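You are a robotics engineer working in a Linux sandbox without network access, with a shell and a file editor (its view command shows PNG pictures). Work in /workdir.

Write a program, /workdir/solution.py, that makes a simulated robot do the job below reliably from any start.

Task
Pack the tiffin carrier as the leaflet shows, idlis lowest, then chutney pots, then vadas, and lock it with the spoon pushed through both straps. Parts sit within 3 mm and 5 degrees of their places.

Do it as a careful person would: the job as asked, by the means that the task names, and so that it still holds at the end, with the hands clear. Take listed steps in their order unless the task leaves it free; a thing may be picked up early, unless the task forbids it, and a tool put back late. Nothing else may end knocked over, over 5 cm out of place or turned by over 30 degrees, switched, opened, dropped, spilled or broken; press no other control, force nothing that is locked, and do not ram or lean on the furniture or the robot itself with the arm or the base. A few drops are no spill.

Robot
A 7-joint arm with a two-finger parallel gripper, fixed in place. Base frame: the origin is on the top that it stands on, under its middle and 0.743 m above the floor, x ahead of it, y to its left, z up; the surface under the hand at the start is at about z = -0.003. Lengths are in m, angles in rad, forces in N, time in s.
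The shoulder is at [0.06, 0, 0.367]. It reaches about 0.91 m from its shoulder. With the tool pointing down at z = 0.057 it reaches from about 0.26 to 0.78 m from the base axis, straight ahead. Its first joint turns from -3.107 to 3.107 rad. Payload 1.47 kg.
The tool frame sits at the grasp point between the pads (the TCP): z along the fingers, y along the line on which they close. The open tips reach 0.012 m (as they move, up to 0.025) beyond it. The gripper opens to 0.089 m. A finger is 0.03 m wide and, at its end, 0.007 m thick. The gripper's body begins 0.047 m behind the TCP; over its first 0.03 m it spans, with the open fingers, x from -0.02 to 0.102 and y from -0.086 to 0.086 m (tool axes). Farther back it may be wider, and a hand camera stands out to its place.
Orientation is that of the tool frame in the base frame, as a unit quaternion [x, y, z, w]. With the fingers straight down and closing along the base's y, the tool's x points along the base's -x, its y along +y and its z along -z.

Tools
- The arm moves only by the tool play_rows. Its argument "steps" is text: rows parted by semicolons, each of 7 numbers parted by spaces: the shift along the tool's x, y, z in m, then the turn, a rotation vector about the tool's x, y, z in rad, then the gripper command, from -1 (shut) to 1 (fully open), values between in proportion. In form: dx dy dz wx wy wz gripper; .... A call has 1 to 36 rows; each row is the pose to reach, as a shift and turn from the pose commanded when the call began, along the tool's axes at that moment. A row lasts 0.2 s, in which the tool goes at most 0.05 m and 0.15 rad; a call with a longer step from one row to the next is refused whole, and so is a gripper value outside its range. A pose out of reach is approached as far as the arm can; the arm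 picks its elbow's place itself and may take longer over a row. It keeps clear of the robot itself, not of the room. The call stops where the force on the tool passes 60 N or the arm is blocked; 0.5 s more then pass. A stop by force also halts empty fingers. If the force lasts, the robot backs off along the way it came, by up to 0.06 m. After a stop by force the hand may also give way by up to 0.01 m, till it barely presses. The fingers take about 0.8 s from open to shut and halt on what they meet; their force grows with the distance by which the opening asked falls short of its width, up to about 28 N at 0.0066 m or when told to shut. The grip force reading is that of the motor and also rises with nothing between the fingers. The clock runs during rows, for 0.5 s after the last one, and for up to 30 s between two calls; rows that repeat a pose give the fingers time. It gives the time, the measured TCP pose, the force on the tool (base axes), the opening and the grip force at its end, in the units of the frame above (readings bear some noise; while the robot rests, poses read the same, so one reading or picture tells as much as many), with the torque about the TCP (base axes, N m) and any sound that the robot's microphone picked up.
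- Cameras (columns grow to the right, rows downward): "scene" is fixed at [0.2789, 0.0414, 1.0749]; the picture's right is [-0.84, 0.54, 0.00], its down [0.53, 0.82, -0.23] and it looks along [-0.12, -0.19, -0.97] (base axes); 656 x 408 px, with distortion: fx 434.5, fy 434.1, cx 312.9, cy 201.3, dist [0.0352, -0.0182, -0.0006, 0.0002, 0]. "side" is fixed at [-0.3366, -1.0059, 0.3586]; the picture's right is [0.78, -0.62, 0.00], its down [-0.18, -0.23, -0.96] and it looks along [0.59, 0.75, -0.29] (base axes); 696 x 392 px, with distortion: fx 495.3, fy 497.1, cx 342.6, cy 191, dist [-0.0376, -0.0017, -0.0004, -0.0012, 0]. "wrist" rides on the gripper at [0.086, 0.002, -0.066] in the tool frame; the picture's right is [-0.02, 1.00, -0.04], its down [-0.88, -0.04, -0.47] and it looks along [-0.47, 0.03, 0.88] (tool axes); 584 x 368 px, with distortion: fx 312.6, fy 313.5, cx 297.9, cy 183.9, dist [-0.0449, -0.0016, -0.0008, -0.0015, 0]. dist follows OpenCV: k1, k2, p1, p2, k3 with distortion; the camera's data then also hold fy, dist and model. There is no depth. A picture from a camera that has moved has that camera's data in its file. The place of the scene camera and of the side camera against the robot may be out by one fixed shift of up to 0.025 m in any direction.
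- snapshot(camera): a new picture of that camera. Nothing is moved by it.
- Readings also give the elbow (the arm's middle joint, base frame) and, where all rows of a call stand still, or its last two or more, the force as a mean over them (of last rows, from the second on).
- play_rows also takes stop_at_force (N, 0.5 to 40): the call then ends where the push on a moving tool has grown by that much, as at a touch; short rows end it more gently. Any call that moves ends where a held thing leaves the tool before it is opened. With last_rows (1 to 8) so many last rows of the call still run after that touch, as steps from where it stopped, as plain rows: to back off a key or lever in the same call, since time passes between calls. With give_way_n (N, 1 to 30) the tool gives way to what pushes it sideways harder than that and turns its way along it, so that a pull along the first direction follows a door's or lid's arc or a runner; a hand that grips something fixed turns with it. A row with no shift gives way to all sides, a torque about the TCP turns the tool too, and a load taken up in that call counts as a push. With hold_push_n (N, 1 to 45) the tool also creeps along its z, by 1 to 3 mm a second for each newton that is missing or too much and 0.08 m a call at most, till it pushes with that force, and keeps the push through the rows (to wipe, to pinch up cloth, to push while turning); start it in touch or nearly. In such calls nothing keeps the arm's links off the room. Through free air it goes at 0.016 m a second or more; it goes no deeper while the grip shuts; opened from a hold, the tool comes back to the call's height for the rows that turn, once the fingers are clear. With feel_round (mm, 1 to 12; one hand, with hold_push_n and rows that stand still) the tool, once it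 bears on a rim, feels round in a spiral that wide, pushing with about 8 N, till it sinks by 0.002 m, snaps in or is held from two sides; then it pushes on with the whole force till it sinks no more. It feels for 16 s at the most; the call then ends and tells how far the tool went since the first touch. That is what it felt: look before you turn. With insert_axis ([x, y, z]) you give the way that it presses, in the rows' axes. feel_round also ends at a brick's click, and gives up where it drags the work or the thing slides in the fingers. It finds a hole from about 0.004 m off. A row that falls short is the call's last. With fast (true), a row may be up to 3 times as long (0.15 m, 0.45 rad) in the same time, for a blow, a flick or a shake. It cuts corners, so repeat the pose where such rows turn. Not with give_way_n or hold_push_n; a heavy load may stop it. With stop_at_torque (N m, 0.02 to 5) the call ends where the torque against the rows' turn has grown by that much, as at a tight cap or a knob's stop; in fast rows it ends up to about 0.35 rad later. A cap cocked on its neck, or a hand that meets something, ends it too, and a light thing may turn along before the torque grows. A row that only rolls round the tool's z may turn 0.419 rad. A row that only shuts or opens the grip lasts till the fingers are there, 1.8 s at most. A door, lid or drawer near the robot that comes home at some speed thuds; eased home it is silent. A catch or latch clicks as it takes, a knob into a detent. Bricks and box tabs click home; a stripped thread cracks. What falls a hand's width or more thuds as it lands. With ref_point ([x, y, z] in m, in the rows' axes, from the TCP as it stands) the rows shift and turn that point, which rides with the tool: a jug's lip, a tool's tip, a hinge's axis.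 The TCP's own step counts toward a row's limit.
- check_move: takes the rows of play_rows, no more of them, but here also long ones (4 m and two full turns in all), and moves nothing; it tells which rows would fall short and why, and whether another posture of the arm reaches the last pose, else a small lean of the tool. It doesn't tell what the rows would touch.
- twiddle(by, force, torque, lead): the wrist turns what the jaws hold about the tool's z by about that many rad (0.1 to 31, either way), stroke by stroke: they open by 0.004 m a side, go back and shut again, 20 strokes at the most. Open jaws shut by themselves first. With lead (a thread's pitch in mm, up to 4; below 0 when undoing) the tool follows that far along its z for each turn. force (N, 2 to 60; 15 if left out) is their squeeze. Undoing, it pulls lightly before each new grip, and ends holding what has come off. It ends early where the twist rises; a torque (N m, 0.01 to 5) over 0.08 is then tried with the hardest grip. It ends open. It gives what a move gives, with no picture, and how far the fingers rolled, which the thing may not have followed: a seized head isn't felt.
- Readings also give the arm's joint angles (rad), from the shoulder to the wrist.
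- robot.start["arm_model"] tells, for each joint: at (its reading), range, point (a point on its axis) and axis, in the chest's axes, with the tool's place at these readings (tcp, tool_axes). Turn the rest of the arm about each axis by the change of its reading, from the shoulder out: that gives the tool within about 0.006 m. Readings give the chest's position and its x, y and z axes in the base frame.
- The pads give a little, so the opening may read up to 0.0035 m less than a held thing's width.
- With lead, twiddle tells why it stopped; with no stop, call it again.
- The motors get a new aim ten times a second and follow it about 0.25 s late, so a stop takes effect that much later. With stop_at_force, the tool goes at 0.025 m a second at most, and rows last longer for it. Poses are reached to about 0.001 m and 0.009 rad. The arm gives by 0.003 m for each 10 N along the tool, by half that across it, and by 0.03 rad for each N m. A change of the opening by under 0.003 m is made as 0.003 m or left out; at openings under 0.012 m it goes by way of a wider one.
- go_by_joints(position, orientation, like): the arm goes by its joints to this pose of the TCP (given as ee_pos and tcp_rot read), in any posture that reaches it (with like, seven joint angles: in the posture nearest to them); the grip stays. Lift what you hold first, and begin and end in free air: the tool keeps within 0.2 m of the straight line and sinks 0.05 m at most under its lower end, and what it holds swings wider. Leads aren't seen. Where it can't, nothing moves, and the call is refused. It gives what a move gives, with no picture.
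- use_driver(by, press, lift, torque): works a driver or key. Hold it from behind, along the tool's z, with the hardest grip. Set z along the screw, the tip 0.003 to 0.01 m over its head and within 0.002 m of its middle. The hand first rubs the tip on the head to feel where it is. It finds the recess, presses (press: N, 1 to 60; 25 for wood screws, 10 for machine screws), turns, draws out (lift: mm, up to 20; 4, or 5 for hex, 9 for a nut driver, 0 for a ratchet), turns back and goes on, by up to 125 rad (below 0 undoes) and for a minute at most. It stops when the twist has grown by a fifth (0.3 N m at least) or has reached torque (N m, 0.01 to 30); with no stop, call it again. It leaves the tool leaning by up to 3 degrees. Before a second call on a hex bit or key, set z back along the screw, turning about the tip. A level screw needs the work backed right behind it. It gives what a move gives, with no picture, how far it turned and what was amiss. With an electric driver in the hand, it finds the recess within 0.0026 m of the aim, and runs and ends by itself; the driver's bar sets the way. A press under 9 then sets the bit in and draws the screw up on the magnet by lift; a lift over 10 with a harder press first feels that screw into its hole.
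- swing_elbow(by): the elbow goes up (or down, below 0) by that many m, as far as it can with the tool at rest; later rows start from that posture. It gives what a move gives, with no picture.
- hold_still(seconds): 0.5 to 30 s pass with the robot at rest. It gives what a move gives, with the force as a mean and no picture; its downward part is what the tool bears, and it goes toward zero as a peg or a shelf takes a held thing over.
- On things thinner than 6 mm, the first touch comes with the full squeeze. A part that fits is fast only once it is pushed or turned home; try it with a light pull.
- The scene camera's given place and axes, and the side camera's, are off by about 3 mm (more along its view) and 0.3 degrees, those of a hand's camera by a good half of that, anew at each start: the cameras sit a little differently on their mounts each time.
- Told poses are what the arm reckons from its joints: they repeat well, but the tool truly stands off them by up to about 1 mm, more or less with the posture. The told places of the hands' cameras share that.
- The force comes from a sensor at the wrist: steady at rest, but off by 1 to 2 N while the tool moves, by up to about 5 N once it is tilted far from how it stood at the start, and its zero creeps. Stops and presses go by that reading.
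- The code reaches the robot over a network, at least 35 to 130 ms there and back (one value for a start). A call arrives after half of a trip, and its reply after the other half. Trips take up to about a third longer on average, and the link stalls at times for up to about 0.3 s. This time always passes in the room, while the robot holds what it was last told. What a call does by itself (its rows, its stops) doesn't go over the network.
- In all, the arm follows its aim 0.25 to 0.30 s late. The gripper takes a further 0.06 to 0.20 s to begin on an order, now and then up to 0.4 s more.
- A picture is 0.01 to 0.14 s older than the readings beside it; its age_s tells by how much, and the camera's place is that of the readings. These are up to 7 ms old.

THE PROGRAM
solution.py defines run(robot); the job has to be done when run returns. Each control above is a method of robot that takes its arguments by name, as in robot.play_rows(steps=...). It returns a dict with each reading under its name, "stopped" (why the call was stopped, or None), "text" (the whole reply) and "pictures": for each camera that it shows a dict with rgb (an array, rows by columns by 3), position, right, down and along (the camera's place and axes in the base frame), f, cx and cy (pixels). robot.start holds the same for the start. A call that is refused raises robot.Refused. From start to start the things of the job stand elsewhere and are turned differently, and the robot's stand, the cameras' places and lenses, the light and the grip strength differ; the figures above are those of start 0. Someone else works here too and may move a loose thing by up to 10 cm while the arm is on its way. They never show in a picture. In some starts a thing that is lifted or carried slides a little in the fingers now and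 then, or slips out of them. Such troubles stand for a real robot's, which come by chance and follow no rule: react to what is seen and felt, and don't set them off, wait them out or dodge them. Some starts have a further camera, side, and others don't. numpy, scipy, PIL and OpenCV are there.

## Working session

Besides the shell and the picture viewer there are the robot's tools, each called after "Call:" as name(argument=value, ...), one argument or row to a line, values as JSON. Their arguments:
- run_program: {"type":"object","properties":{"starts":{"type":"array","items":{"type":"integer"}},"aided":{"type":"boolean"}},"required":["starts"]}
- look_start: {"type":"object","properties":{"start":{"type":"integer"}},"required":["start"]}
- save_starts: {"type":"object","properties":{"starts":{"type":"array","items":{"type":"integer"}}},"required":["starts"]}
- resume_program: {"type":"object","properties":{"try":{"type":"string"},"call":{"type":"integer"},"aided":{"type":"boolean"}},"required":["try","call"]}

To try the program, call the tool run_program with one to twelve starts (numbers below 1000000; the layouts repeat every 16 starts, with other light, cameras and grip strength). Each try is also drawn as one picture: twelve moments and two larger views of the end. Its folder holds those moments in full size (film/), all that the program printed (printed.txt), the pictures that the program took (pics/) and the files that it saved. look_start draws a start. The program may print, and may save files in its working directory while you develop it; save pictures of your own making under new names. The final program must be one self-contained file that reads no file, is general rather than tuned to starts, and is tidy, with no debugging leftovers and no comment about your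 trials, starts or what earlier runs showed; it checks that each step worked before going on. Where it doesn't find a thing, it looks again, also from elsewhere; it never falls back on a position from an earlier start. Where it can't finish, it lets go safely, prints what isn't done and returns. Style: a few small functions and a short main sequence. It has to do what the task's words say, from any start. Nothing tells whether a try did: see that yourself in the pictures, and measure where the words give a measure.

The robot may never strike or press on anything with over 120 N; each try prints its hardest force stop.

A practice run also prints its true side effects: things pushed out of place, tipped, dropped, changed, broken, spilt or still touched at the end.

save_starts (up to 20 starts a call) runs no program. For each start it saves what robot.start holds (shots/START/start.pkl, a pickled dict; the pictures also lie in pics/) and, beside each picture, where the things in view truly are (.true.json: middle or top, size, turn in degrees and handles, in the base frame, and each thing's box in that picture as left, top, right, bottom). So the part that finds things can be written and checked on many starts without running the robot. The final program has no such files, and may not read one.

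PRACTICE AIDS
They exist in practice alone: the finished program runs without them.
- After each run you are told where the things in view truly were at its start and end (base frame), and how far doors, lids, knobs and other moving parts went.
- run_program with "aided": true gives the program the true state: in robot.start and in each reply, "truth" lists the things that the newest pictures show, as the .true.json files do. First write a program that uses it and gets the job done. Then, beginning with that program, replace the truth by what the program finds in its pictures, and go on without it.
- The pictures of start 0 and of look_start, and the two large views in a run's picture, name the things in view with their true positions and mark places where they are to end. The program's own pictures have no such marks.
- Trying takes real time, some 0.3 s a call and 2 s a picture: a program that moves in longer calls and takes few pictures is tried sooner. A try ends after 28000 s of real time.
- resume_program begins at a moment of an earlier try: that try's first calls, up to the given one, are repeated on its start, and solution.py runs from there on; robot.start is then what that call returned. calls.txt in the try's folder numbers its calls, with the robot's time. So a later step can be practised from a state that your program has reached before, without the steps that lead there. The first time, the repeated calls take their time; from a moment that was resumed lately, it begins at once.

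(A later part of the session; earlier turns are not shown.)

```bash
cd /workdir; cat src/bench.py; cat src/vision.py
```

```text
COUNTS = {"pot": 3, "vada": 3, "tin": 3, "frame": 1, "lid": 1, "handle": 1, "spoon": 1, "idli": 4}
TRAY_FLOOR = 4 * MM
PLATE = np.vstack([box(-147, 147, 180, z, 40, 50)[:, :3] + [0, 39, 0] for z in (50, 65, 85, 100)]) * MM
STAND = np.vstack([PLATE] + [ring(80, z, 24, x=60)[:, :3] * MM for z in range(100, 450, 25)])


def off_plate(points):
    return points - np.clip(points, PLATE.min(0), PLATE.max(0))


class Bench(Eyes):
    """Where everything on the table is."""

    def __init__(self, arm):
        super().__init__(arm)
        self.table, self.trays, self.carrier = 0.0, [], Thing("frame", UP)
        self.packed = self.carrier.parts

    @property
    def frame(self):
        return self.all("frame")[0]

    def middle(self, *kinds):
        return np.mean([thing.p for thing in self.all(*kinds)], 0) * FLAT + self.table * UP

    def tray_near(self, p):
        """The middle and the rims of the nearest tray."""
        middles = [sum(rim.axes[:, 0] * (rim.axes[:, 0] @ rim.p) for rim in rims) / 2 for rims in self.trays]
        return min(zip(middles, self.trays), key=lambda tray: span(tray[0] - p))

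    def perches(self, spoon):
        """The spoon as it would lie across each rim of its tray, with the bowl free outside."""
        middle, rims = self.tray_near(spoon.p)
        perches = [Thing("spoon", self.place(rim, [30, self.local(rim, middle)[1], 2.5])) for rim in rims]
        for perch, rim in zip(perches, rims):
            perch.axes = rim.axes @ Rotation.from_euler("y", -3, degrees=True).as_matrix()
        return perches

    def missing(self):
        return [kind for kind, count in COUNTS.items() if len(self.all(kind)) < count]

    def add(self, kinds, views, centre, radius):
        """Adds what is missing of these kinds and shows in the views."""
        for kind in kinds:
            if kind in self.missing():
                self.things += self.find(kind, views, centre + 2 * MM * UP, radius, COUNTS[kind] - len(self.all(kind)))

    def guess_sizes(self, views, centre):
        """A first guess at the scale and at the table's height, by the likeliest round things."""
        things = [thing for kind in ("pot", "vada", "tin") for thing in self.search(kind, views, centre + TRAY_FLOOR * UP, 0.55, keep=3)]
        things, scores = things + self.search("base", views, centre, 0.55, keep=3), {}
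        for self.scale, z in itertools.product(np.arange(0.92, 1.09, 0.02) * MM, np.arange(-16, 17, 2) * MM):
            scores[self.scale, z] = sum(self.match(thing, views, square(0.018, 1.5 * MM, (z,))).max() for thing in things)
        self.scale, self.table = max(scores, key=scores.get)

    def calibrate(self, views):
        for _ in range(2):
            self.fit(self.all(*COUNTS), views, (5, 5, 0, 2), calibrate=True)
        if self.all("pot", "tin"):
            self.table = np.median([thing.p[2] for thing in self.all("pot", "tin")]) - TRAY_FLOOR

    def survey(self):
        """Looks from above where the scene camera points, then above the trays, then round about."""
        camera = self.arm.robot.start["pictures"]["scene"]
        aim = camera["position"] - np.multiply(camera["along"], camera["position"][2] / camera["along"][2])
        self.arm.grip(OPEN)
        views = self.look_round(aim)
        self.find_mount(views)
        self.guess_sizes(views, aim)
        spots = []
        for kinds in (("pot", "vada"), ("tin", "frame")):
            self.add(kinds, views, aim + self.table * UP, 0.55)
            spots.append(self.middle(kinds[0]) if self.all(kinds[0]) else 2 * aim - np.mean([aim] + spots, 0))
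            views += self.look_round(spots[-1])
            self.calibrate(views)
        self.take_stock(views, aim + self.table * UP)
        for spot in spots + [aim]:
            if self.missing():
                views += self.look_round(spot - 0.12 * unit(self.arm.bearing(aim)))
                self.take_stock(views, aim + self.table * UP)
        if self.missing():
            raise Trouble("not found: " + ", ".join(self.missing()))

    def take_stock(self, views, centre):
        self.things = []
        self.add(("pot", "vada", "tin", "frame"), views, centre, 0.55)
        self.calibrate(views)
        if self.all("frame") and self.all("pot") and self.all("tin"):
            food, tins = self.middle("pot", "vada"), self.middle("tin")
            self.things += self.search("leaflet", views, self.middle("frame"), 0.3, 0.01, np.arange(0, 360, 3.0))
            self.add(("spoon",), views, food + 2 * MM * UP, 0.28)
            self.add(COUNTS, views, centre, 0.55)
            self.calibrate(views)
            self.trays = [self.find_tray(views, p) for p in (food, tins)]
            for thing in self.things:
                self.settle(thing)

    def obstacles(self, near, skip):
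        """Points on all that the hand could touch near a place."""
        gone = self.all("spoon") if skip.kind == "spoon" else [skip]
        others = [thing for thing in self.things if thing not in gone or thing.kind == "frame"]
        points = [STAND] + [self.place(thing, SHAPES[thing.kind].body) for thing in others]
        for rims in self.trays:
            along = np.vstack([self.place(rim, line((x, -250, 13), (x, 250, 13), 100)[:, :3]) for rim in rims for x in (0, -6)])
            points.append(along[np.all([self.local(rim, along)[:, 0] < 1 for rim in rims], 0)])
        if skip.kind == "spoon":
            points.append([p + (self.ground(p) - 2 * MM) * UP for p in near * FLAT + square(0.03, 0.006)])
        points = np.vstack(points)
        return points[span(points - near) < 0.07 + 3 * np.maximum(points[:, 2] - near[2], 0) + 0.06 * (skip.kind == "tin")]

    def ground(self, p):
        """Height of the tray's floor or of the table under a point."""
        on_tray = any(all(self.local(rim, p)[0] < 0 for rim in rims) for rims in self.trays)
        return self.table + TRAY_FLOOR * on_tray

    def settle(self, thing):
        """Takes the known height of the ground for a thing that stands on it."""
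        if abs(thing.p[2] - self.ground(thing.p)) < (7 if thing.kind == "spoon" else 3) * MM and thing.tilt < 1.5:
            thing.p = thing.p * FLAT + self.ground(thing.p) * UP

    def track(self, thing, views, shifts, least, spins=(0,), hinge=None):
        """Follows a thing that should be about where it was, or turned round a hinge; tells whether it is."""
        p, axes, scores = thing.p, thing.axes, []
        was = self.match(thing, views[-1:])[0]  #DBG
        pivot, axis = hinge or (p, UP)
        turns = Rotation.from_rotvec(np.outer(spins, axis), degrees=True).as_matrix()
        for by, change in zip(spins, turns):
            thing.put(pivot + change @ (p - pivot), change @ axes)
            scores.append(self.match(thing, views, shifts) - 0.08 * ramp(span(shifts), 0, 0.007) - min(abs(by), 4) / 100)
        spin, shift = divmod(np.argmax(scores), len(shifts))
        thing.put(pivot + turns[spin] @ (p - pivot) + shifts[shift], turns[spin] @ axes)
        self.fit([thing], views, (3, 3 * shifts[:, 2].any(), 3 * bool(hinge), 0 if thing.kind in ROUND else 2))
        thing.score = self.match(thing, views[-1:])[0]
        found = thing.score > least * TELLS[thing.kind][3]
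        log('track' if found else 'LOST', thing, 'by', np.round((thing.p - p) / MM, 1), true_of(thing), 'was%.2f' % was, '+%d' % len(thing.parts))  #DBG
        if not found:
            thing.put(p, axes)
        return found

    def carrier_shows(self, view):
        """Whether the frame, with all that is in it, plainly stands where it stood."""
        log('shows %.2f' % self.match(self.carrier, [view], square(MM, MM / 2)).max(), true_of(self.frame))  #DBG
        return self.match(self.carrier, [view], square(MM, MM / 2)).max() > 0.19

    def track_carrier(self, views, spin=20):
        """Follows the frame with all that is in it; while it is open, also the frame and the top tin by themselves."""
        self.carrier.p, self.carrier.axes = self.frame.p, self.frame.axes
        found = self.track(self.carrier, views, square(0.012), 0.6, spins=range(-spin, spin + 1, 2))
        if found and self.all("lid")[0] not in self.packed:
            self.track(self.frame, views, square(0.002, MM / 2), 0.65, spins=np.arange(-2, 2.1, 0.5))
            for tin in self.top_tin():
                self.track(tin, views, square(0.003), 1.0)
        return found

    def top_tin(self):
        return [thing for thing in self.packed if thing.kind == "tin"][-1:]

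    def find_carrier(self):
        """Looks round for the frame with all that is in it."""
        views, carrier, shifts = self.look_round(self.frame.p), self.carrier, square(0.12, 0.003)
        carrier.put(carrier.p + shifts[self.match(carrier, views, shifts).argmax()], carrier.axes)
        self.track_carrier(views, 88)
        log('find_carrier', carrier, true_of(carrier))  #DBG

    def target(self, kind, place):
        """Where a thing's foot is to end; food goes half of the way with its tin."""
        play = sum((tin.p - self.frame.p) * FLAT for tin in self.top_tin() if kind in FOOD)
        return self.place(self.frame, place) + play / 2

    def find_again(self, thing, hand, goal):
        """Looks round above where a thing was, where the hand was and where it belongs, till it is found."""
        self.things.remove(thing)
        for spot in (thing.p, hand, goal, self.tray_near(hand)[0]):
            views = self.look_round(spot)
            bare = thing.kind == "lid" and any(self.match(vada, views)[0] > 0.3 for vada in self.all("vada"))
            found = self.find(thing.kind, views, goal, 0.045) if span(spot - goal) < 0.12 and not bare else []
            for height in (2, -4, -10) if thing.kind == "spoon" else (2,):
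                found += self.find(thing.kind, views, spot * FLAT + (self.table + height * MM) * UP, 0.22)
            for spoon in found if thing.kind == "spoon" else ():
                self.track(spoon, views, square(0.002, MM, np.arange(-4, 5, 2) * MM), 0, range(-8, 9), (spoon.p, spoon.axes[:, 1]))
            log('find_again', found)  #DBG
            if found:
                best = max(found, key=lambda other: self.match(other, views)[0])
                thing.put(best.p, best.axes)
                self.settle(thing)
                return self.things.append(thing)
        raise Lost(f"the {thing.kind} is not to be found")


def ramp(value, low, high):
    return np.clip((value - low) / (high - low), 0, 1)


def sample(image, pixels):
    pixels = pixels.astype(np.float32)
    return cv2.remap(image, pixels[..., 0], pixels[..., 1], cv2.INTER_LINEAR, borderMode=cv2.BORDER_REPLICATE)


def balance(rgb):
    """Gains that undo the light's colour cast, from a picture that mostly shows the green table."""
    red, green, _ = cv2.split(cv2.blur(np.float32(rgb) + 10, (5, 5)))
    return np.clip(0.79 / np.percentile(red / green, 22), 0.75, 1.2), 1, 1


class View:
    """A picture without its distortion, with maps of its edges by direction and of its colours."""

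    def __init__(self, picture, arm, mount, gains):
        self.lens = np.array([[picture["f"], 0, picture["cx"]],
                              [0, picture.get("fy", picture["f"]), picture["cy"]], [0, 0, 1]])
        height, width = picture["rgb"].shape[:2]
        dist = np.array(picture.get("dist", np.zeros(5)), float)
        maps = cv2.initUndistortRectifyMap(self.lens, dist, None, self.lens, (width, height), cv2.CV_32FC1)
        rgb = cv2.remap(np.asarray(picture["rgb"], np.uint8), *maps, cv2.INTER_CUBIC, borderMode=cv2.BORDER_REPLICATE)
        self.rgb = cv2.GaussianBlur(rgb.astype(np.float32), (0, 0), 0.7)
        self.tone = np.sqrt(self.rgb + 10)
        u, _, v = np.linalg.svd([picture["right"], picture["down"], picture["along"]])
        self.told = np.array(picture["position"]), u @ v
        self.tcp, self.tool = arm.p, arm.axes
        self.remount(mount)
        self.clear = np.pad(np.ones((height - 6, width - 6), np.uint8), 3)
        self.mask_hand(arm)
        self.maps = (np.concatenate([self.edge_maps(), self.colour_maps(gains)]) * 100).astype(np.int8)

    def remount(self, mount):
        """Corrects the told place and axes by a shift and a turn along the tool's axes."""
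        self.p = self.told[0] + self.tool @ mount[:3]
        self.matrix = self.lens @ Rotation.from_rotvec(self.tool @ mount[3:]).apply(self.told[1])

    def project(self, points):
        q = (points - self.p) @ self.matrix.T
        return q[..., :2] / np.maximum(q[..., 2:], MM)

    def mask_hand(self, arm):
        for low, high in list(zip(*hand_boxes(arm.gap, arm.gap)))[:7]:
            corners = np.array(list(itertools.product(*zip(np.maximum(low, [-1, arm.gap / 2, -1]) - MM, high + MM))))
            for mirror in ([1, 1, 1], [1, -1, 1]):
                hull = cv2.convexHull(self.project(arm.p + corners * mirror @ self.tool.T).astype(np.int32))
                cv2.fillConvexPoly(self.clear, hull, 0)

    def edge_maps(self):
        gx, gy = (cv2.Scharr(self.tone, cv2.CV_32F, i, 1 - i, scale=1 / 32) for i in (1, 0))
        a, b = (gx * gx - gy * gy).sum(2), (2 * gx * gy).sum(2)
        size = np.sqrt(np.hypot(a, b))
        ridge = size / np.hypot(cv2.dilate(size, np.ones((3, 3))), 2.5 * np.median(size) + 0.01)
        normal = np.arctan2(b, a) / 2
        fits = [np.sin(normal - np.float32(k * np.pi / BINS)) ** 2 for k in range(BINS)]
        return [ridge ** 2 * ((fit * fit) ** 2 - 0.27) / 0.73 for fit in fits]

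    def colour_maps(self, gains):
        r, g, b = cv2.split((self.rgb + 10) * np.float32(gains))
        top, warm = np.maximum(np.maximum(r, g), b), (r - g) / (r + g)
        vivid = 1 - np.minimum(np.minimum(r, g), b) / top
        light = top / np.median(top)
        pale = ramp(vivid, 0.5, 0.35) * ramp(warm, -0.09, -0.04) * ramp(light, 0.5, 1.2)
        return [ramp(warm, 0.22, 0.36),
                ramp(warm, 0.08, 0.15) * ramp(warm, 0.48, 0.33) * ramp((g - b) / r, 0.03, 0.15),
                pale,
                ramp(light, 0.85, 0.6) * ramp(vivid, 0.4, 0.25),
                ramp(light, 0.55, 0.75),
                ramp(warm, -0.03, -0.07),
                ramp(r / cv2.dilate(r, np.ones((15, 15))), 0.85, 0.6) * ramp(warm, -0.15, 0),
                ramp(cv2.erode(r, np.ones((25, 25))) / r, 0.9, 0.7) * pale]

    def cells(self, x, y):
        """Flat indices of pixels; those outside fall on the masked border."""
        height, width = self.clear.shape
        return np.clip(y + 0.5, 0, height - 1).astype(np.int32) * width + np.clip(x + 0.5, 0, width - 1).astype(np.int32)

    def shows(self, p, margin=0.0):
        x, y, z = self.matrix @ (p - self.p)
        height, width = self.clear.shape
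        pad = 1.5 * margin * self.lens[0, 0]
        return z > 0.02 and -pad < x < width * z + pad and -pad < y < height * z + pad

    def misfit(self, points, way, reach):
        """For outline points: how many pixels off the nearest edge lies, pixels per metre of shift, and a weight."""
        normal, pixels = way[:, ::-1] * [-1, 1], self.project(points)
        steps = np.arange(-reach - 1, reach + 1.01, 0.25)
        across = pixels[:, None] + steps[:, None] * normal[:, None]
        profile = sum(sample(self.tone, across + k * way[:, None]) for k in (-1.5, 0, 1.5)) / 3
        slope = cv2.GaussianBlur(np.linalg.norm(profile[:, 4:] - profile[:, :-4], axis=2), (5, 1), 1.2)
        before, mid, after, steps = slope[:, 1:-3], slope[:, 2:-2], slope[:, 3:-1], steps[4:-4]
        peaks = mid * (mid >= before) * (mid > after)
        best = np.argmax(np.sqrt(peaks) * np.exp(-0.7 * (steps / reach) ** 2), 1)
        strength = peaks[np.arange(len(best)), best]
        rates = np.stack([((self.project(points + d) - pixels) * normal).sum(1) for d in np.eye(3) * 1e-5], 1) / 1e-5
        return steps[best], rates, ramp(strength, 0.08, 0.4) * self.clear.take(self.cells(*pixels.T))


def robust_step(jacobian, errors, weights, offset, spread):
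    """The change that best explains pixel errors, for unknowns that are offset from a guess of known spread."""
    step = np.zeros(len(spread))
    for width in (2.0, 1.0, 0.7, 0.5):
        weighted = jacobian.T * weights / (1 + ((errors - jacobian @ step) / width) ** 2)
        step = np.linalg.solve(weighted @ jacobian + np.diag(spread ** -2.0), weighted @ errors - offset / spread ** 2)
    return step


def square(half, step=MM, heights=(0,)):
    ticks = np.arange(-round(half / step), round(half / step) + 1) * step
    return np.array(list(itertools.product(ticks, ticks, heights)))


class Eyes:
    """Finds things by laying their shapes over the hand camera's pictures."""

    def __init__(self, arm):
        self.arm, self.scale, self.mount, self.gains, self.things = arm, MM, np.zeros(6), None, []

    def all(self, *kinds):
        return [thing for thing in self.things if thing.kind in kinds]

    def look(self):
        self.arm.rest()
        picture = self.arm.robot.snapshot(camera="wrist")["pictures"]["wrist"]
        self.gains = self.gains or balance(picture["rgb"])
        return View(picture, self.arm, self.mount, self.gains)

    def look_round(self, p):
        """Three pictures from high above a point."""
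        views = []
        for side, back, lean in ((80, 0.06, 0), (180, 0.0, 20), (280, 0.06, 0)):
            yaw = self.arm.bearing(p) + side
            with contextlib.suppress(Trouble):
                self.arm.travel(self.arm.gate(Pose(p - back * unit(yaw), yaw, lean)))
                views.append(self.look())
        return views

    def place(self, thing, points):
        return thing.p + np.asarray(points) * (MM if thing.kind in ("leaflet", "fingers") else self.scale) @ thing.axes.T

    def local(self, thing, points):
        return (points - thing.p) @ thing.axes / self.scale

    def hidden(self, points, thing, view):
        """Which of a thing's points lie behind other round things or behind the handle."""
        hidden = np.zeros(len(points), bool)
        for other in self.all("handle", *ROUND):
            if other is thing or span(other.p - thing.p) > 0.25:
                continue
            q, eye = self.local(other, points), self.local(other, view.p)
            radius, height = ROUND.get(other.kind, (0, 42))
            for z in (6, height / 2, height):
                crossing = q + (eye - q) * (z - q[:, 2:]) / (eye[2] - q[:, 2:])
                if other.kind == "handle":
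                    behind = np.all(abs(crossing[:, :2]) < (50, 9), 1)
                else:
                    behind = (span(crossing) < radius) != ((span(q) < radius) & (q[:, 2] > 3))
                hidden |= behind & (q[:, 2] < z)
        return hidden

    def outline(self, thing, view):
        """The points of a thing's edges that face the camera, and their directions in the picture."""
        if thing.parts:
            return map(np.vstack, zip(*[self.outline(part, view) for part in thing.parts if part.kind not in FOOD]))
        edges = SHAPES[thing.kind].edges
        points, along, up = self.place(thing, edges[:, :3]), edges[:, 3:6] @ thing.axes.T, thing.axes[:, 2]
        out = np.cross(along, up)
        facing, above = ((view.p - points) * out).sum(1), (view.p - points) @ up
        a, b = edges[:, 6:8].T * self.scale
        graze = np.arctan2(-b * facing, a * above)
        points = points + (a * np.cos(graze))[:, None] * out + (b * np.sin(graze))[:, None] * up
        shown = (edges[:, 8] == BOTH) | (edges[:, 8] * facing > 0.08 * above)
        if thing in self.things:
            shown &= ~self.hidden(points, thing, view)
        points, along = points[shown], along[shown]
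        way = view.project(points + along * MM / 10) - view.project(points)
        return points, way / (span(way)[:, None] + 1e-12)

    def match(self, thing, views, shifts=np.zeros((1, 3))):
        """How well the pictures show the thing at each shift, from 0 to about 1."""
        edges, patches, _ = SHAPES[thing.kind]
        found, seen = np.zeros((2, len(shifts)))
        for view in views:
            points, way = self.outline(thing, view)
            layers = np.r_[np.round(heading(way) / 180 * BINS) % BINS, patches[:, 3]].astype(np.int32)
            points = np.vstack([points, self.place(thing, patches[:, :3])])
            x, y, z = map(np.add.outer, np.float32(view.matrix @ shifts.T), np.float32(view.matrix @ (points - view.p).T))
            z = np.maximum(z, 1e-6)
            cells = view.cells(x / z, y / z)
            clear = view.clear.take(cells) | (thing.kind == "fingers")
            found += (view.maps.take(cells + layers * view.clear.size) * clear).sum(1) / 100
            seen += clear.sum(1)
        return found / (seen + 0.15 * (len(edges) + len(patches)))

    def fit(self, things, views, spread, reaches=(3, 2, 1.5), calibrate=False):
        """Fits things to the edges, and with calibrate the camera's mount and the scale, too.

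        The spread tells how far they may shift (mm, level and up) and turn (degrees, tilt and yaw)."""
        own = np.repeat(np.r_[np.multiply(spread[:2], MM), np.radians(spread[2:])], [2, 1, 2, 1])
        spread = np.r_[np.repeat([0.3 * MM, 0.02 * MM, 0.004, 0.05], [2, 1, 3, 1]) * calibrate, np.tile(own, len(things))] + 1e-8
        offset = np.zeros(len(spread))
        for reach in reaches:
            rows = [np.zeros((0, len(spread) + 2))]
            for (k, thing), view in itertools.product(enumerate(things), views):
                points, way = self.outline(thing, view)
                if view.clear.take(view.cells(*view.project(points).T)).any():
                    errors, rates, weights = view.misfit(points, way, reach)
                    rows.append(np.c_[-rates @ view.tool, np.cross(rates, points - view.p) @ view.tool,
                                      ((points - thing.p) * rates).sum(1),
                                      np.kron(np.eye(len(things))[k], np.c_[rates, np.cross(points - thing.p, rates)]),
                                      errors, weights])
            rows = np.vstack(rows)
            step = robust_step(rows[:, :-2], rows[:, -2], rows[:, -1], offset, spread)
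            offset += step
            for thing, own in zip(things, step[7:].reshape(-1, 6)):
                thing.put(thing.p + own[:3], Rotation.from_rotvec(own[3:]).as_matrix() @ thing.axes)
            if calibrate:
                self.mount, self.scale = self.mount + step[:6], self.scale * (1 + step[6])
                for view in views:
                    view.remount(self.mount)
        for thing in things:
            thing.score = self.match(thing, views)[0]

    def fit_crease(self, thing, view):
        """Centres a pale thing on pale ground by the crease in which its shading ends."""
        (points, way), shifts, tone = self.outline(thing, view), square(0.007, 0.3 * MM), view.tone.sum(2)
        pixels, normal = view.project(points + shifts[:, None]), way[:, ::-1] * [-1, 1]
        bends = np.diff([sample(tone, pixels + k * normal) for k in (-2.25, -0.75, 0.75, 2.25)], 2, axis=0)
        sharpness = np.hypot(np.maximum(bends.mean(0), 0), 0.7 * (bends[1] - bends[0]))
        thing.p = thing.p + shifts[np.sqrt(sharpness).sum(1).argmax()]
        log('crease', thing, true_of(thing))  #DBG

    def search(self, kind, views, centre, radius, step=0.003, yaws=(0.0,), keep=1, apart=0.03):
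        """The likeliest places, well apart, for a thing of this kind within a radius of the centre."""
        shifts, found = square(min(radius, 15 * step), step), []
        for tile in centre + square(radius, 31 * step):
            showing = [view for view in views if view.shows(tile, 25 * step)]
            for yaw in yaws if showing and span(tile - centre) < radius + 15 * step else ():
                scores = self.match(Thing(kind, tile, yaw), showing, shifts)
                for _ in range(min(keep, 3)):
                    best = scores.argmax()
                    found.append(Thing(kind, tile + shifts[best], yaw, scores[best]))
                    scores = scores * (span(shifts - shifts[best]) > apart)
        return best_apart(found, keep, apart)

    def covers(self, thing, p):
        """Whether a known thing takes up this place."""
        q = self.local(thing, p)
        if thing.kind in ROUND:
            return span(q) < ROUND[thing.kind][0] + 8 and -8 < q[2] < (4 if thing.kind == "tin" else 12)
        return q[0] > 0 and abs(q[1]) < 300 if thing.kind == "leaflet" else thing.kind == "spoon" and span(q) < 25

    def find(self, kind, views, centre, radius, count=1):
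        """Up to so many things of a kind that are not yet known: first by a telling part, then by the whole shape."""
        part, coarse, fine, least = TELLS[kind]
        found, (keep, apart) = [], (60, 0.012) if kind == "spoon" else (count + 24, 0.03)
        for guess in self.search(part, views, centre, radius, yaws=coarse, keep=keep, apart=apart):
            if not any(self.covers(other, guess.p) for other in self.things):
                found += self.search(kind, views, guess.p, 0.004, 0.002, fine)
        for thing in found:
            self.fit([thing], views, (5, 3, 0, 5))
            thing.score = min(thing.score, 1.5 * self.match(Thing(part, thing.p, thing.yaw), views)[0])
        least *= min(1, 1.12 - len(views) / 75)  # chance matches fade with more views
        return best_apart([thing for thing in found if thing.score > least], count, 0.03)

    def find_mount(self, views):
        """Measures where the camera sits by the outline of the open fingers."""
        shifts = np.array(list(itertools.product(np.arange(-7, 7.1, 0.5) * MM, repeat=3)))
        scores, fingers = 0, Thing("fingers", UP)
        for view in views:
            fingers.p, fingers.axes = view.tcp, view.tool
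            scores = scores + self.match(fingers, [view], shifts @ view.tool.T)
        self.mount[:3] -= shifts[np.argsort(scores)[-8:]].mean(0)
        for view in views:
            view.remount(self.mount)

    def find_tray(self, views, centre):
        """The four rims of the tray round a point."""
        trays, steps = [], np.arange(0.04, 0.26, 0.001)[:, None]
        for yaws in np.arange(90)[:, None] + [0.0, 90, 180, 270]:
            scores = [self.match(Thing("rim", centre, yaw), views, steps * unit(yaw)) for yaw in yaws]
            trays.append([Thing("rim", centre + steps[s.argmax()] * unit(yaw), yaw, s.max()) for s, yaw in zip(scores, yaws)])
        return max(trays, key=lambda rims: sum(rim.score for rim in rims))


def best_apart(things, keep, apart):
    kept = []
    for thing in sorted(things, key=lambda t: -t.score):
        if len(kept) < keep and all(span(thing.p - other.p) > apart for other in kept):
            kept.append(thing)
    return kept
```

```bash
cd /workdir; ./rs 050; cat fin; ls -d runs/*050* 2>/dev/null | head -3; ls
```

```text
102: t0.8/1.4 i1.3/1.5 i2.5/2.2 > i0.8/1.7 i0.7/0.8 i0.6/0.5 t0.9/1.5 p2.3/2.3 > p1.1/1.0 p1.6/1.5 > p0.6/1.2 p0.3/1.1 t0.9/1.0 v0.5/1.0 v1.3/1.1 v0.9/1.1 l1.9/2.0 > l0.7/1.0 h0.4/0.2 s1.7
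108: t1.3/1.4 !
112: ~ t1.5/1.0 > t1.2/1.0 i0.9/1.4 i0.6/2.1 i1.0/3.0 i0.4/1.5 ~ t3.2/3.6 > t3.0/3.2 > t2.7/3.2 > t2.0/2.0 > t1.8/2.0 p0.3/1.1 p0.6/1.5 ~ p2.3/1.0 > p0.6/1.0 ~ t1.8/1.0 > t1.4/1.0 v0.6/1.1 v0.9/1.5 v0.5/0.3 ~ l1.2/1.1 ~ h0.7/1.1 ! s1.9
113: t0.6/1.0 i0.1/1.4 i1.4/1.0 i0.1/1.3 > i0.5/1.6 > i1.2/1.3 ~ t0.7/1.5 p1.0/2.0 ~ p1.1/1.1 p0.8/0.5 ~ t1.6/1.0 > t0.2/0.2 v0.2/0.6 v0.7/0.3 > v0.8/1.2 ~ l0.0/0.1 ~ h0.4/1.4 ~ s3.1 > s1.8
114: t1.8/1.0 > t1.6/2.2 > t0.2/1.0 ! > i0.4/0.6 i0.7/1.2 i0.2/0.6 i1.5/1.1 > i0.3/1.2 ~ t1.2/1.1 p0.2/0.6 ! p0.6/1.2 p0.6/1.5 ~ t1.0/1.0 v0.5/1.0 v0.9/0.5 v0.5/1.0 l1.0/0.1 ~ h0.9/1.4 s2.9 > s1.9
116: ~ t1.0/1.0 i0.9/0.6 ! i1.1/0.6 i3.1/2.6 > i0.5/0.8 i0.9/1.5 t1.5/1.5 > t0.6/0.5 p0.1/0.9 p0.8/0.7 p0.5/0.9 ~ t0.8/0.0 v0.3/0.8 v0.3/0.9 v0.8/0.7 ~ l2.9/2.3 > l0.8/0.4 h1.0/1.4 ~ s4.0 > s1.7
117: ~ t2.1/2.0 > t1.7/1.0 > t1.2/1.4 i0.9/1.4 i0.7/1.1 i0.8/1.6 i1.4/1.0 > i1.6/1.0 > i1.5/1.0 ! t0.6/1.4 p0.2/1.1 p0.2/0.9 p1.3/1.7 t1.0/1.6 v1.1/1.9 v0.6/1.8 v1.4/1.8 l2.3/2.3 > l0.2/0.5 h0.7/1.1 ! ~ s2.7 > s1.7
118: t0.5/1.0 i0.6/1.1 i0.8/0.8 i0.8/1.9 i0.5/0.5 ~ t1.9/2.1 > t0.5/0.5 p0.6/0.5 ~ p0.8/0.6 p0.5/0.3 ~ t1.0/1.4 v0.3/0.4 v1.0/1.1 v0.7/1.9 l0.9/1.0 ~ h1.1/1.4 s2.4 > s1.8
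119: t0.2/1.0 i1.0/1.9 ! i0.8/1.6 i0.3/0.7 i5.6/6.5 > i2.0/1.5 > i1.5/1.8 ~ t0.8/1.1 p1.0/1.8 p1.3/2.1 p0.6/1.1 ~ t1.3/1.7 v1.1/0.9 v0.5/0.3 > v0.4/0.8 ~ l2.0/2.3 > l0.5/0.3 h0.8/1.0 ~ s3.5 > s2.2 > s1.5
120: t0.3/0.3 i0.3/0.9 i0.5/0.6 i0.8/0.8 i1.0/0.9 t1.4/1.0 > t1.2/1.0 p0.5/0.6 p1.0/1.1 p0.9/1.8 ~ t0.2/0.3 v1.2/1.4 v1.0/1.2 v0.4/0.7 ~ l2.2/2.2 > l0.9/1.0 ~ h0.6/0.4 s2.8 > s2.0
121: t0.6/1.2 i0.2/0.6 i0.5/0.6 i0.4/0.9 i0.9/0.7 t0.3/0.7 p1.0/1.1 p0.3/0.4 p0.4/0.6 ~ t1.3/1.6 v1.1/1.2 v0.8/1.1 v0.1/1.6 l0.6/1.6 h0.7/1.6 s1.7
125: ~ t2.1/1.0 > t2.0/1.0 > t2.0/1.4 > t2.1/1.0 > t2.0/1.4 i1.0/1.5 i0.9/2.0 i0.6/1.9 i1.9/2.7 > i1.8/2.7 > i1.5/2.0 > i1.3/2.0 > i1.1/2.0 t2.3/2.2 > t2.2/1.4 > t2.3/1.4 > t2.2/1.4 > t2.2/1.4 p1.2/1.5 ! p0.6/2.0 p0.6/1.3 ~ ~ t2.7/2.2 > t2.6/3.0 > t2.4/2.0 > t2.4/1.4 > t2.4/2.2 v0.8/1.8 v1.0/0.5 v1.2/1.6 ~ l1.9/2.2 > l0.1/1.0 ~ ~ h0.9/1.5 ! s5.6 > s1.9
#!/usr/bin/env python3
# fin RUN: true errors of all parts at the last aided picture
import sys,glob,pickle,numpy as np,re
L=(("idli",33,(45,135,225,315)),("pot",31,(30,150,270)),("vada",31,(30,150,270)))
u=lambda a:np.array([np.cos(np.radians(a)),np.sin(np.radians(a)),0])
for d in sorted(glob.glob(f'/workdir/runs/{sys.argv[1]}*'),key=lambda s:int(s.split('start')[1])):
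    T=None
    for f in sorted(glob.glob(d+'/s[0-9]*.pkl'))[::-1]:
        T=pickle.load(open(f,'rb'))['truth']
        if T and any('frame' in q['name'] for q in T): break
    if not T: continue
    F=[q for q in T if 'frame' in q['name']][0]; s=F['size'][2]/175; o=np.array([*F['centre'][:2],F['foot_top_z'][0]]); best=None
    for y in (F['yaw'],F['yaw']+180):
        P=[]
        for i,(k,r,A) in enumerate(L): P+=[('tin',np.array([0,0,4+40*i]))]+[(k,r*u(a+y)+[0,0,10+40*i]) for a in A]
        P+=[('lid',np.array([0,0,124])),('handle',np.array([0,0,152]))]; R=[]
        for k,p in P:
            c=[(np.linalg.norm(np.array(q['centre'])-[0,0,q['size'][2]/2]-o-p*s)*1000,q['tilt']) for q in T if q['name'].endswith(k)]
            R.append((k[0],*min(c,default=(99,0))))
        if not best or sum(r[1] for r in R)<sum(r[1] for r in best): best=R
    print(d.split('start')[1]+':',*['%s%.1f%s'%(k,e,'t%d'%t if t>1 else '') if e<60 else k+'-' for k,e,t in best])
runs/050_start102
runs/050_start108
runs/050_start112
__pycache__
ba.py
bad
e1.py
e2.py
e3.py
e4.py
e5.py
ed.py
ex
fcal.py
fd
fe
fin
fm
fr
head.py
lg
lib0.py
mk
mont.py
nd
nu
pics
pm.py
prof.py
rs
runs
sh1
shots
sl
solution.py
sp
sq
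sq2
sq3
src
src_019
src_027
src_036
src_040
src_045
src_046
src_048
st
start0
t1.py
t10.py
t11.py
t12.py
t13.py
t14.py
t15.py
t16.py
t17.py
t18.py
t2.py
t20.py
t21.py
t22.py
t23.py
t24.py
t25.py
t26.py
t27.py
t28.py
t29.py
t3.py
t30.py
t31.py
t32.py
t33.py
t34.py
t35.py
t36.py
t37.py
t38.py
t39.py
t4.py
t40.py
t41.py
t42.py
t43.py
t44.py
t45.py
t46.py
t47.py
t48.py
t49.py
t5.py
t50.py
t51.py
t52.py
t53.py
t54.py
t55.py
t56.py
t57.py
t58.py
t59.py
t6.py
t60.py
t61.py
t7.py
t8.py
t9.py
tl
tt
v
ve
vt.py
```

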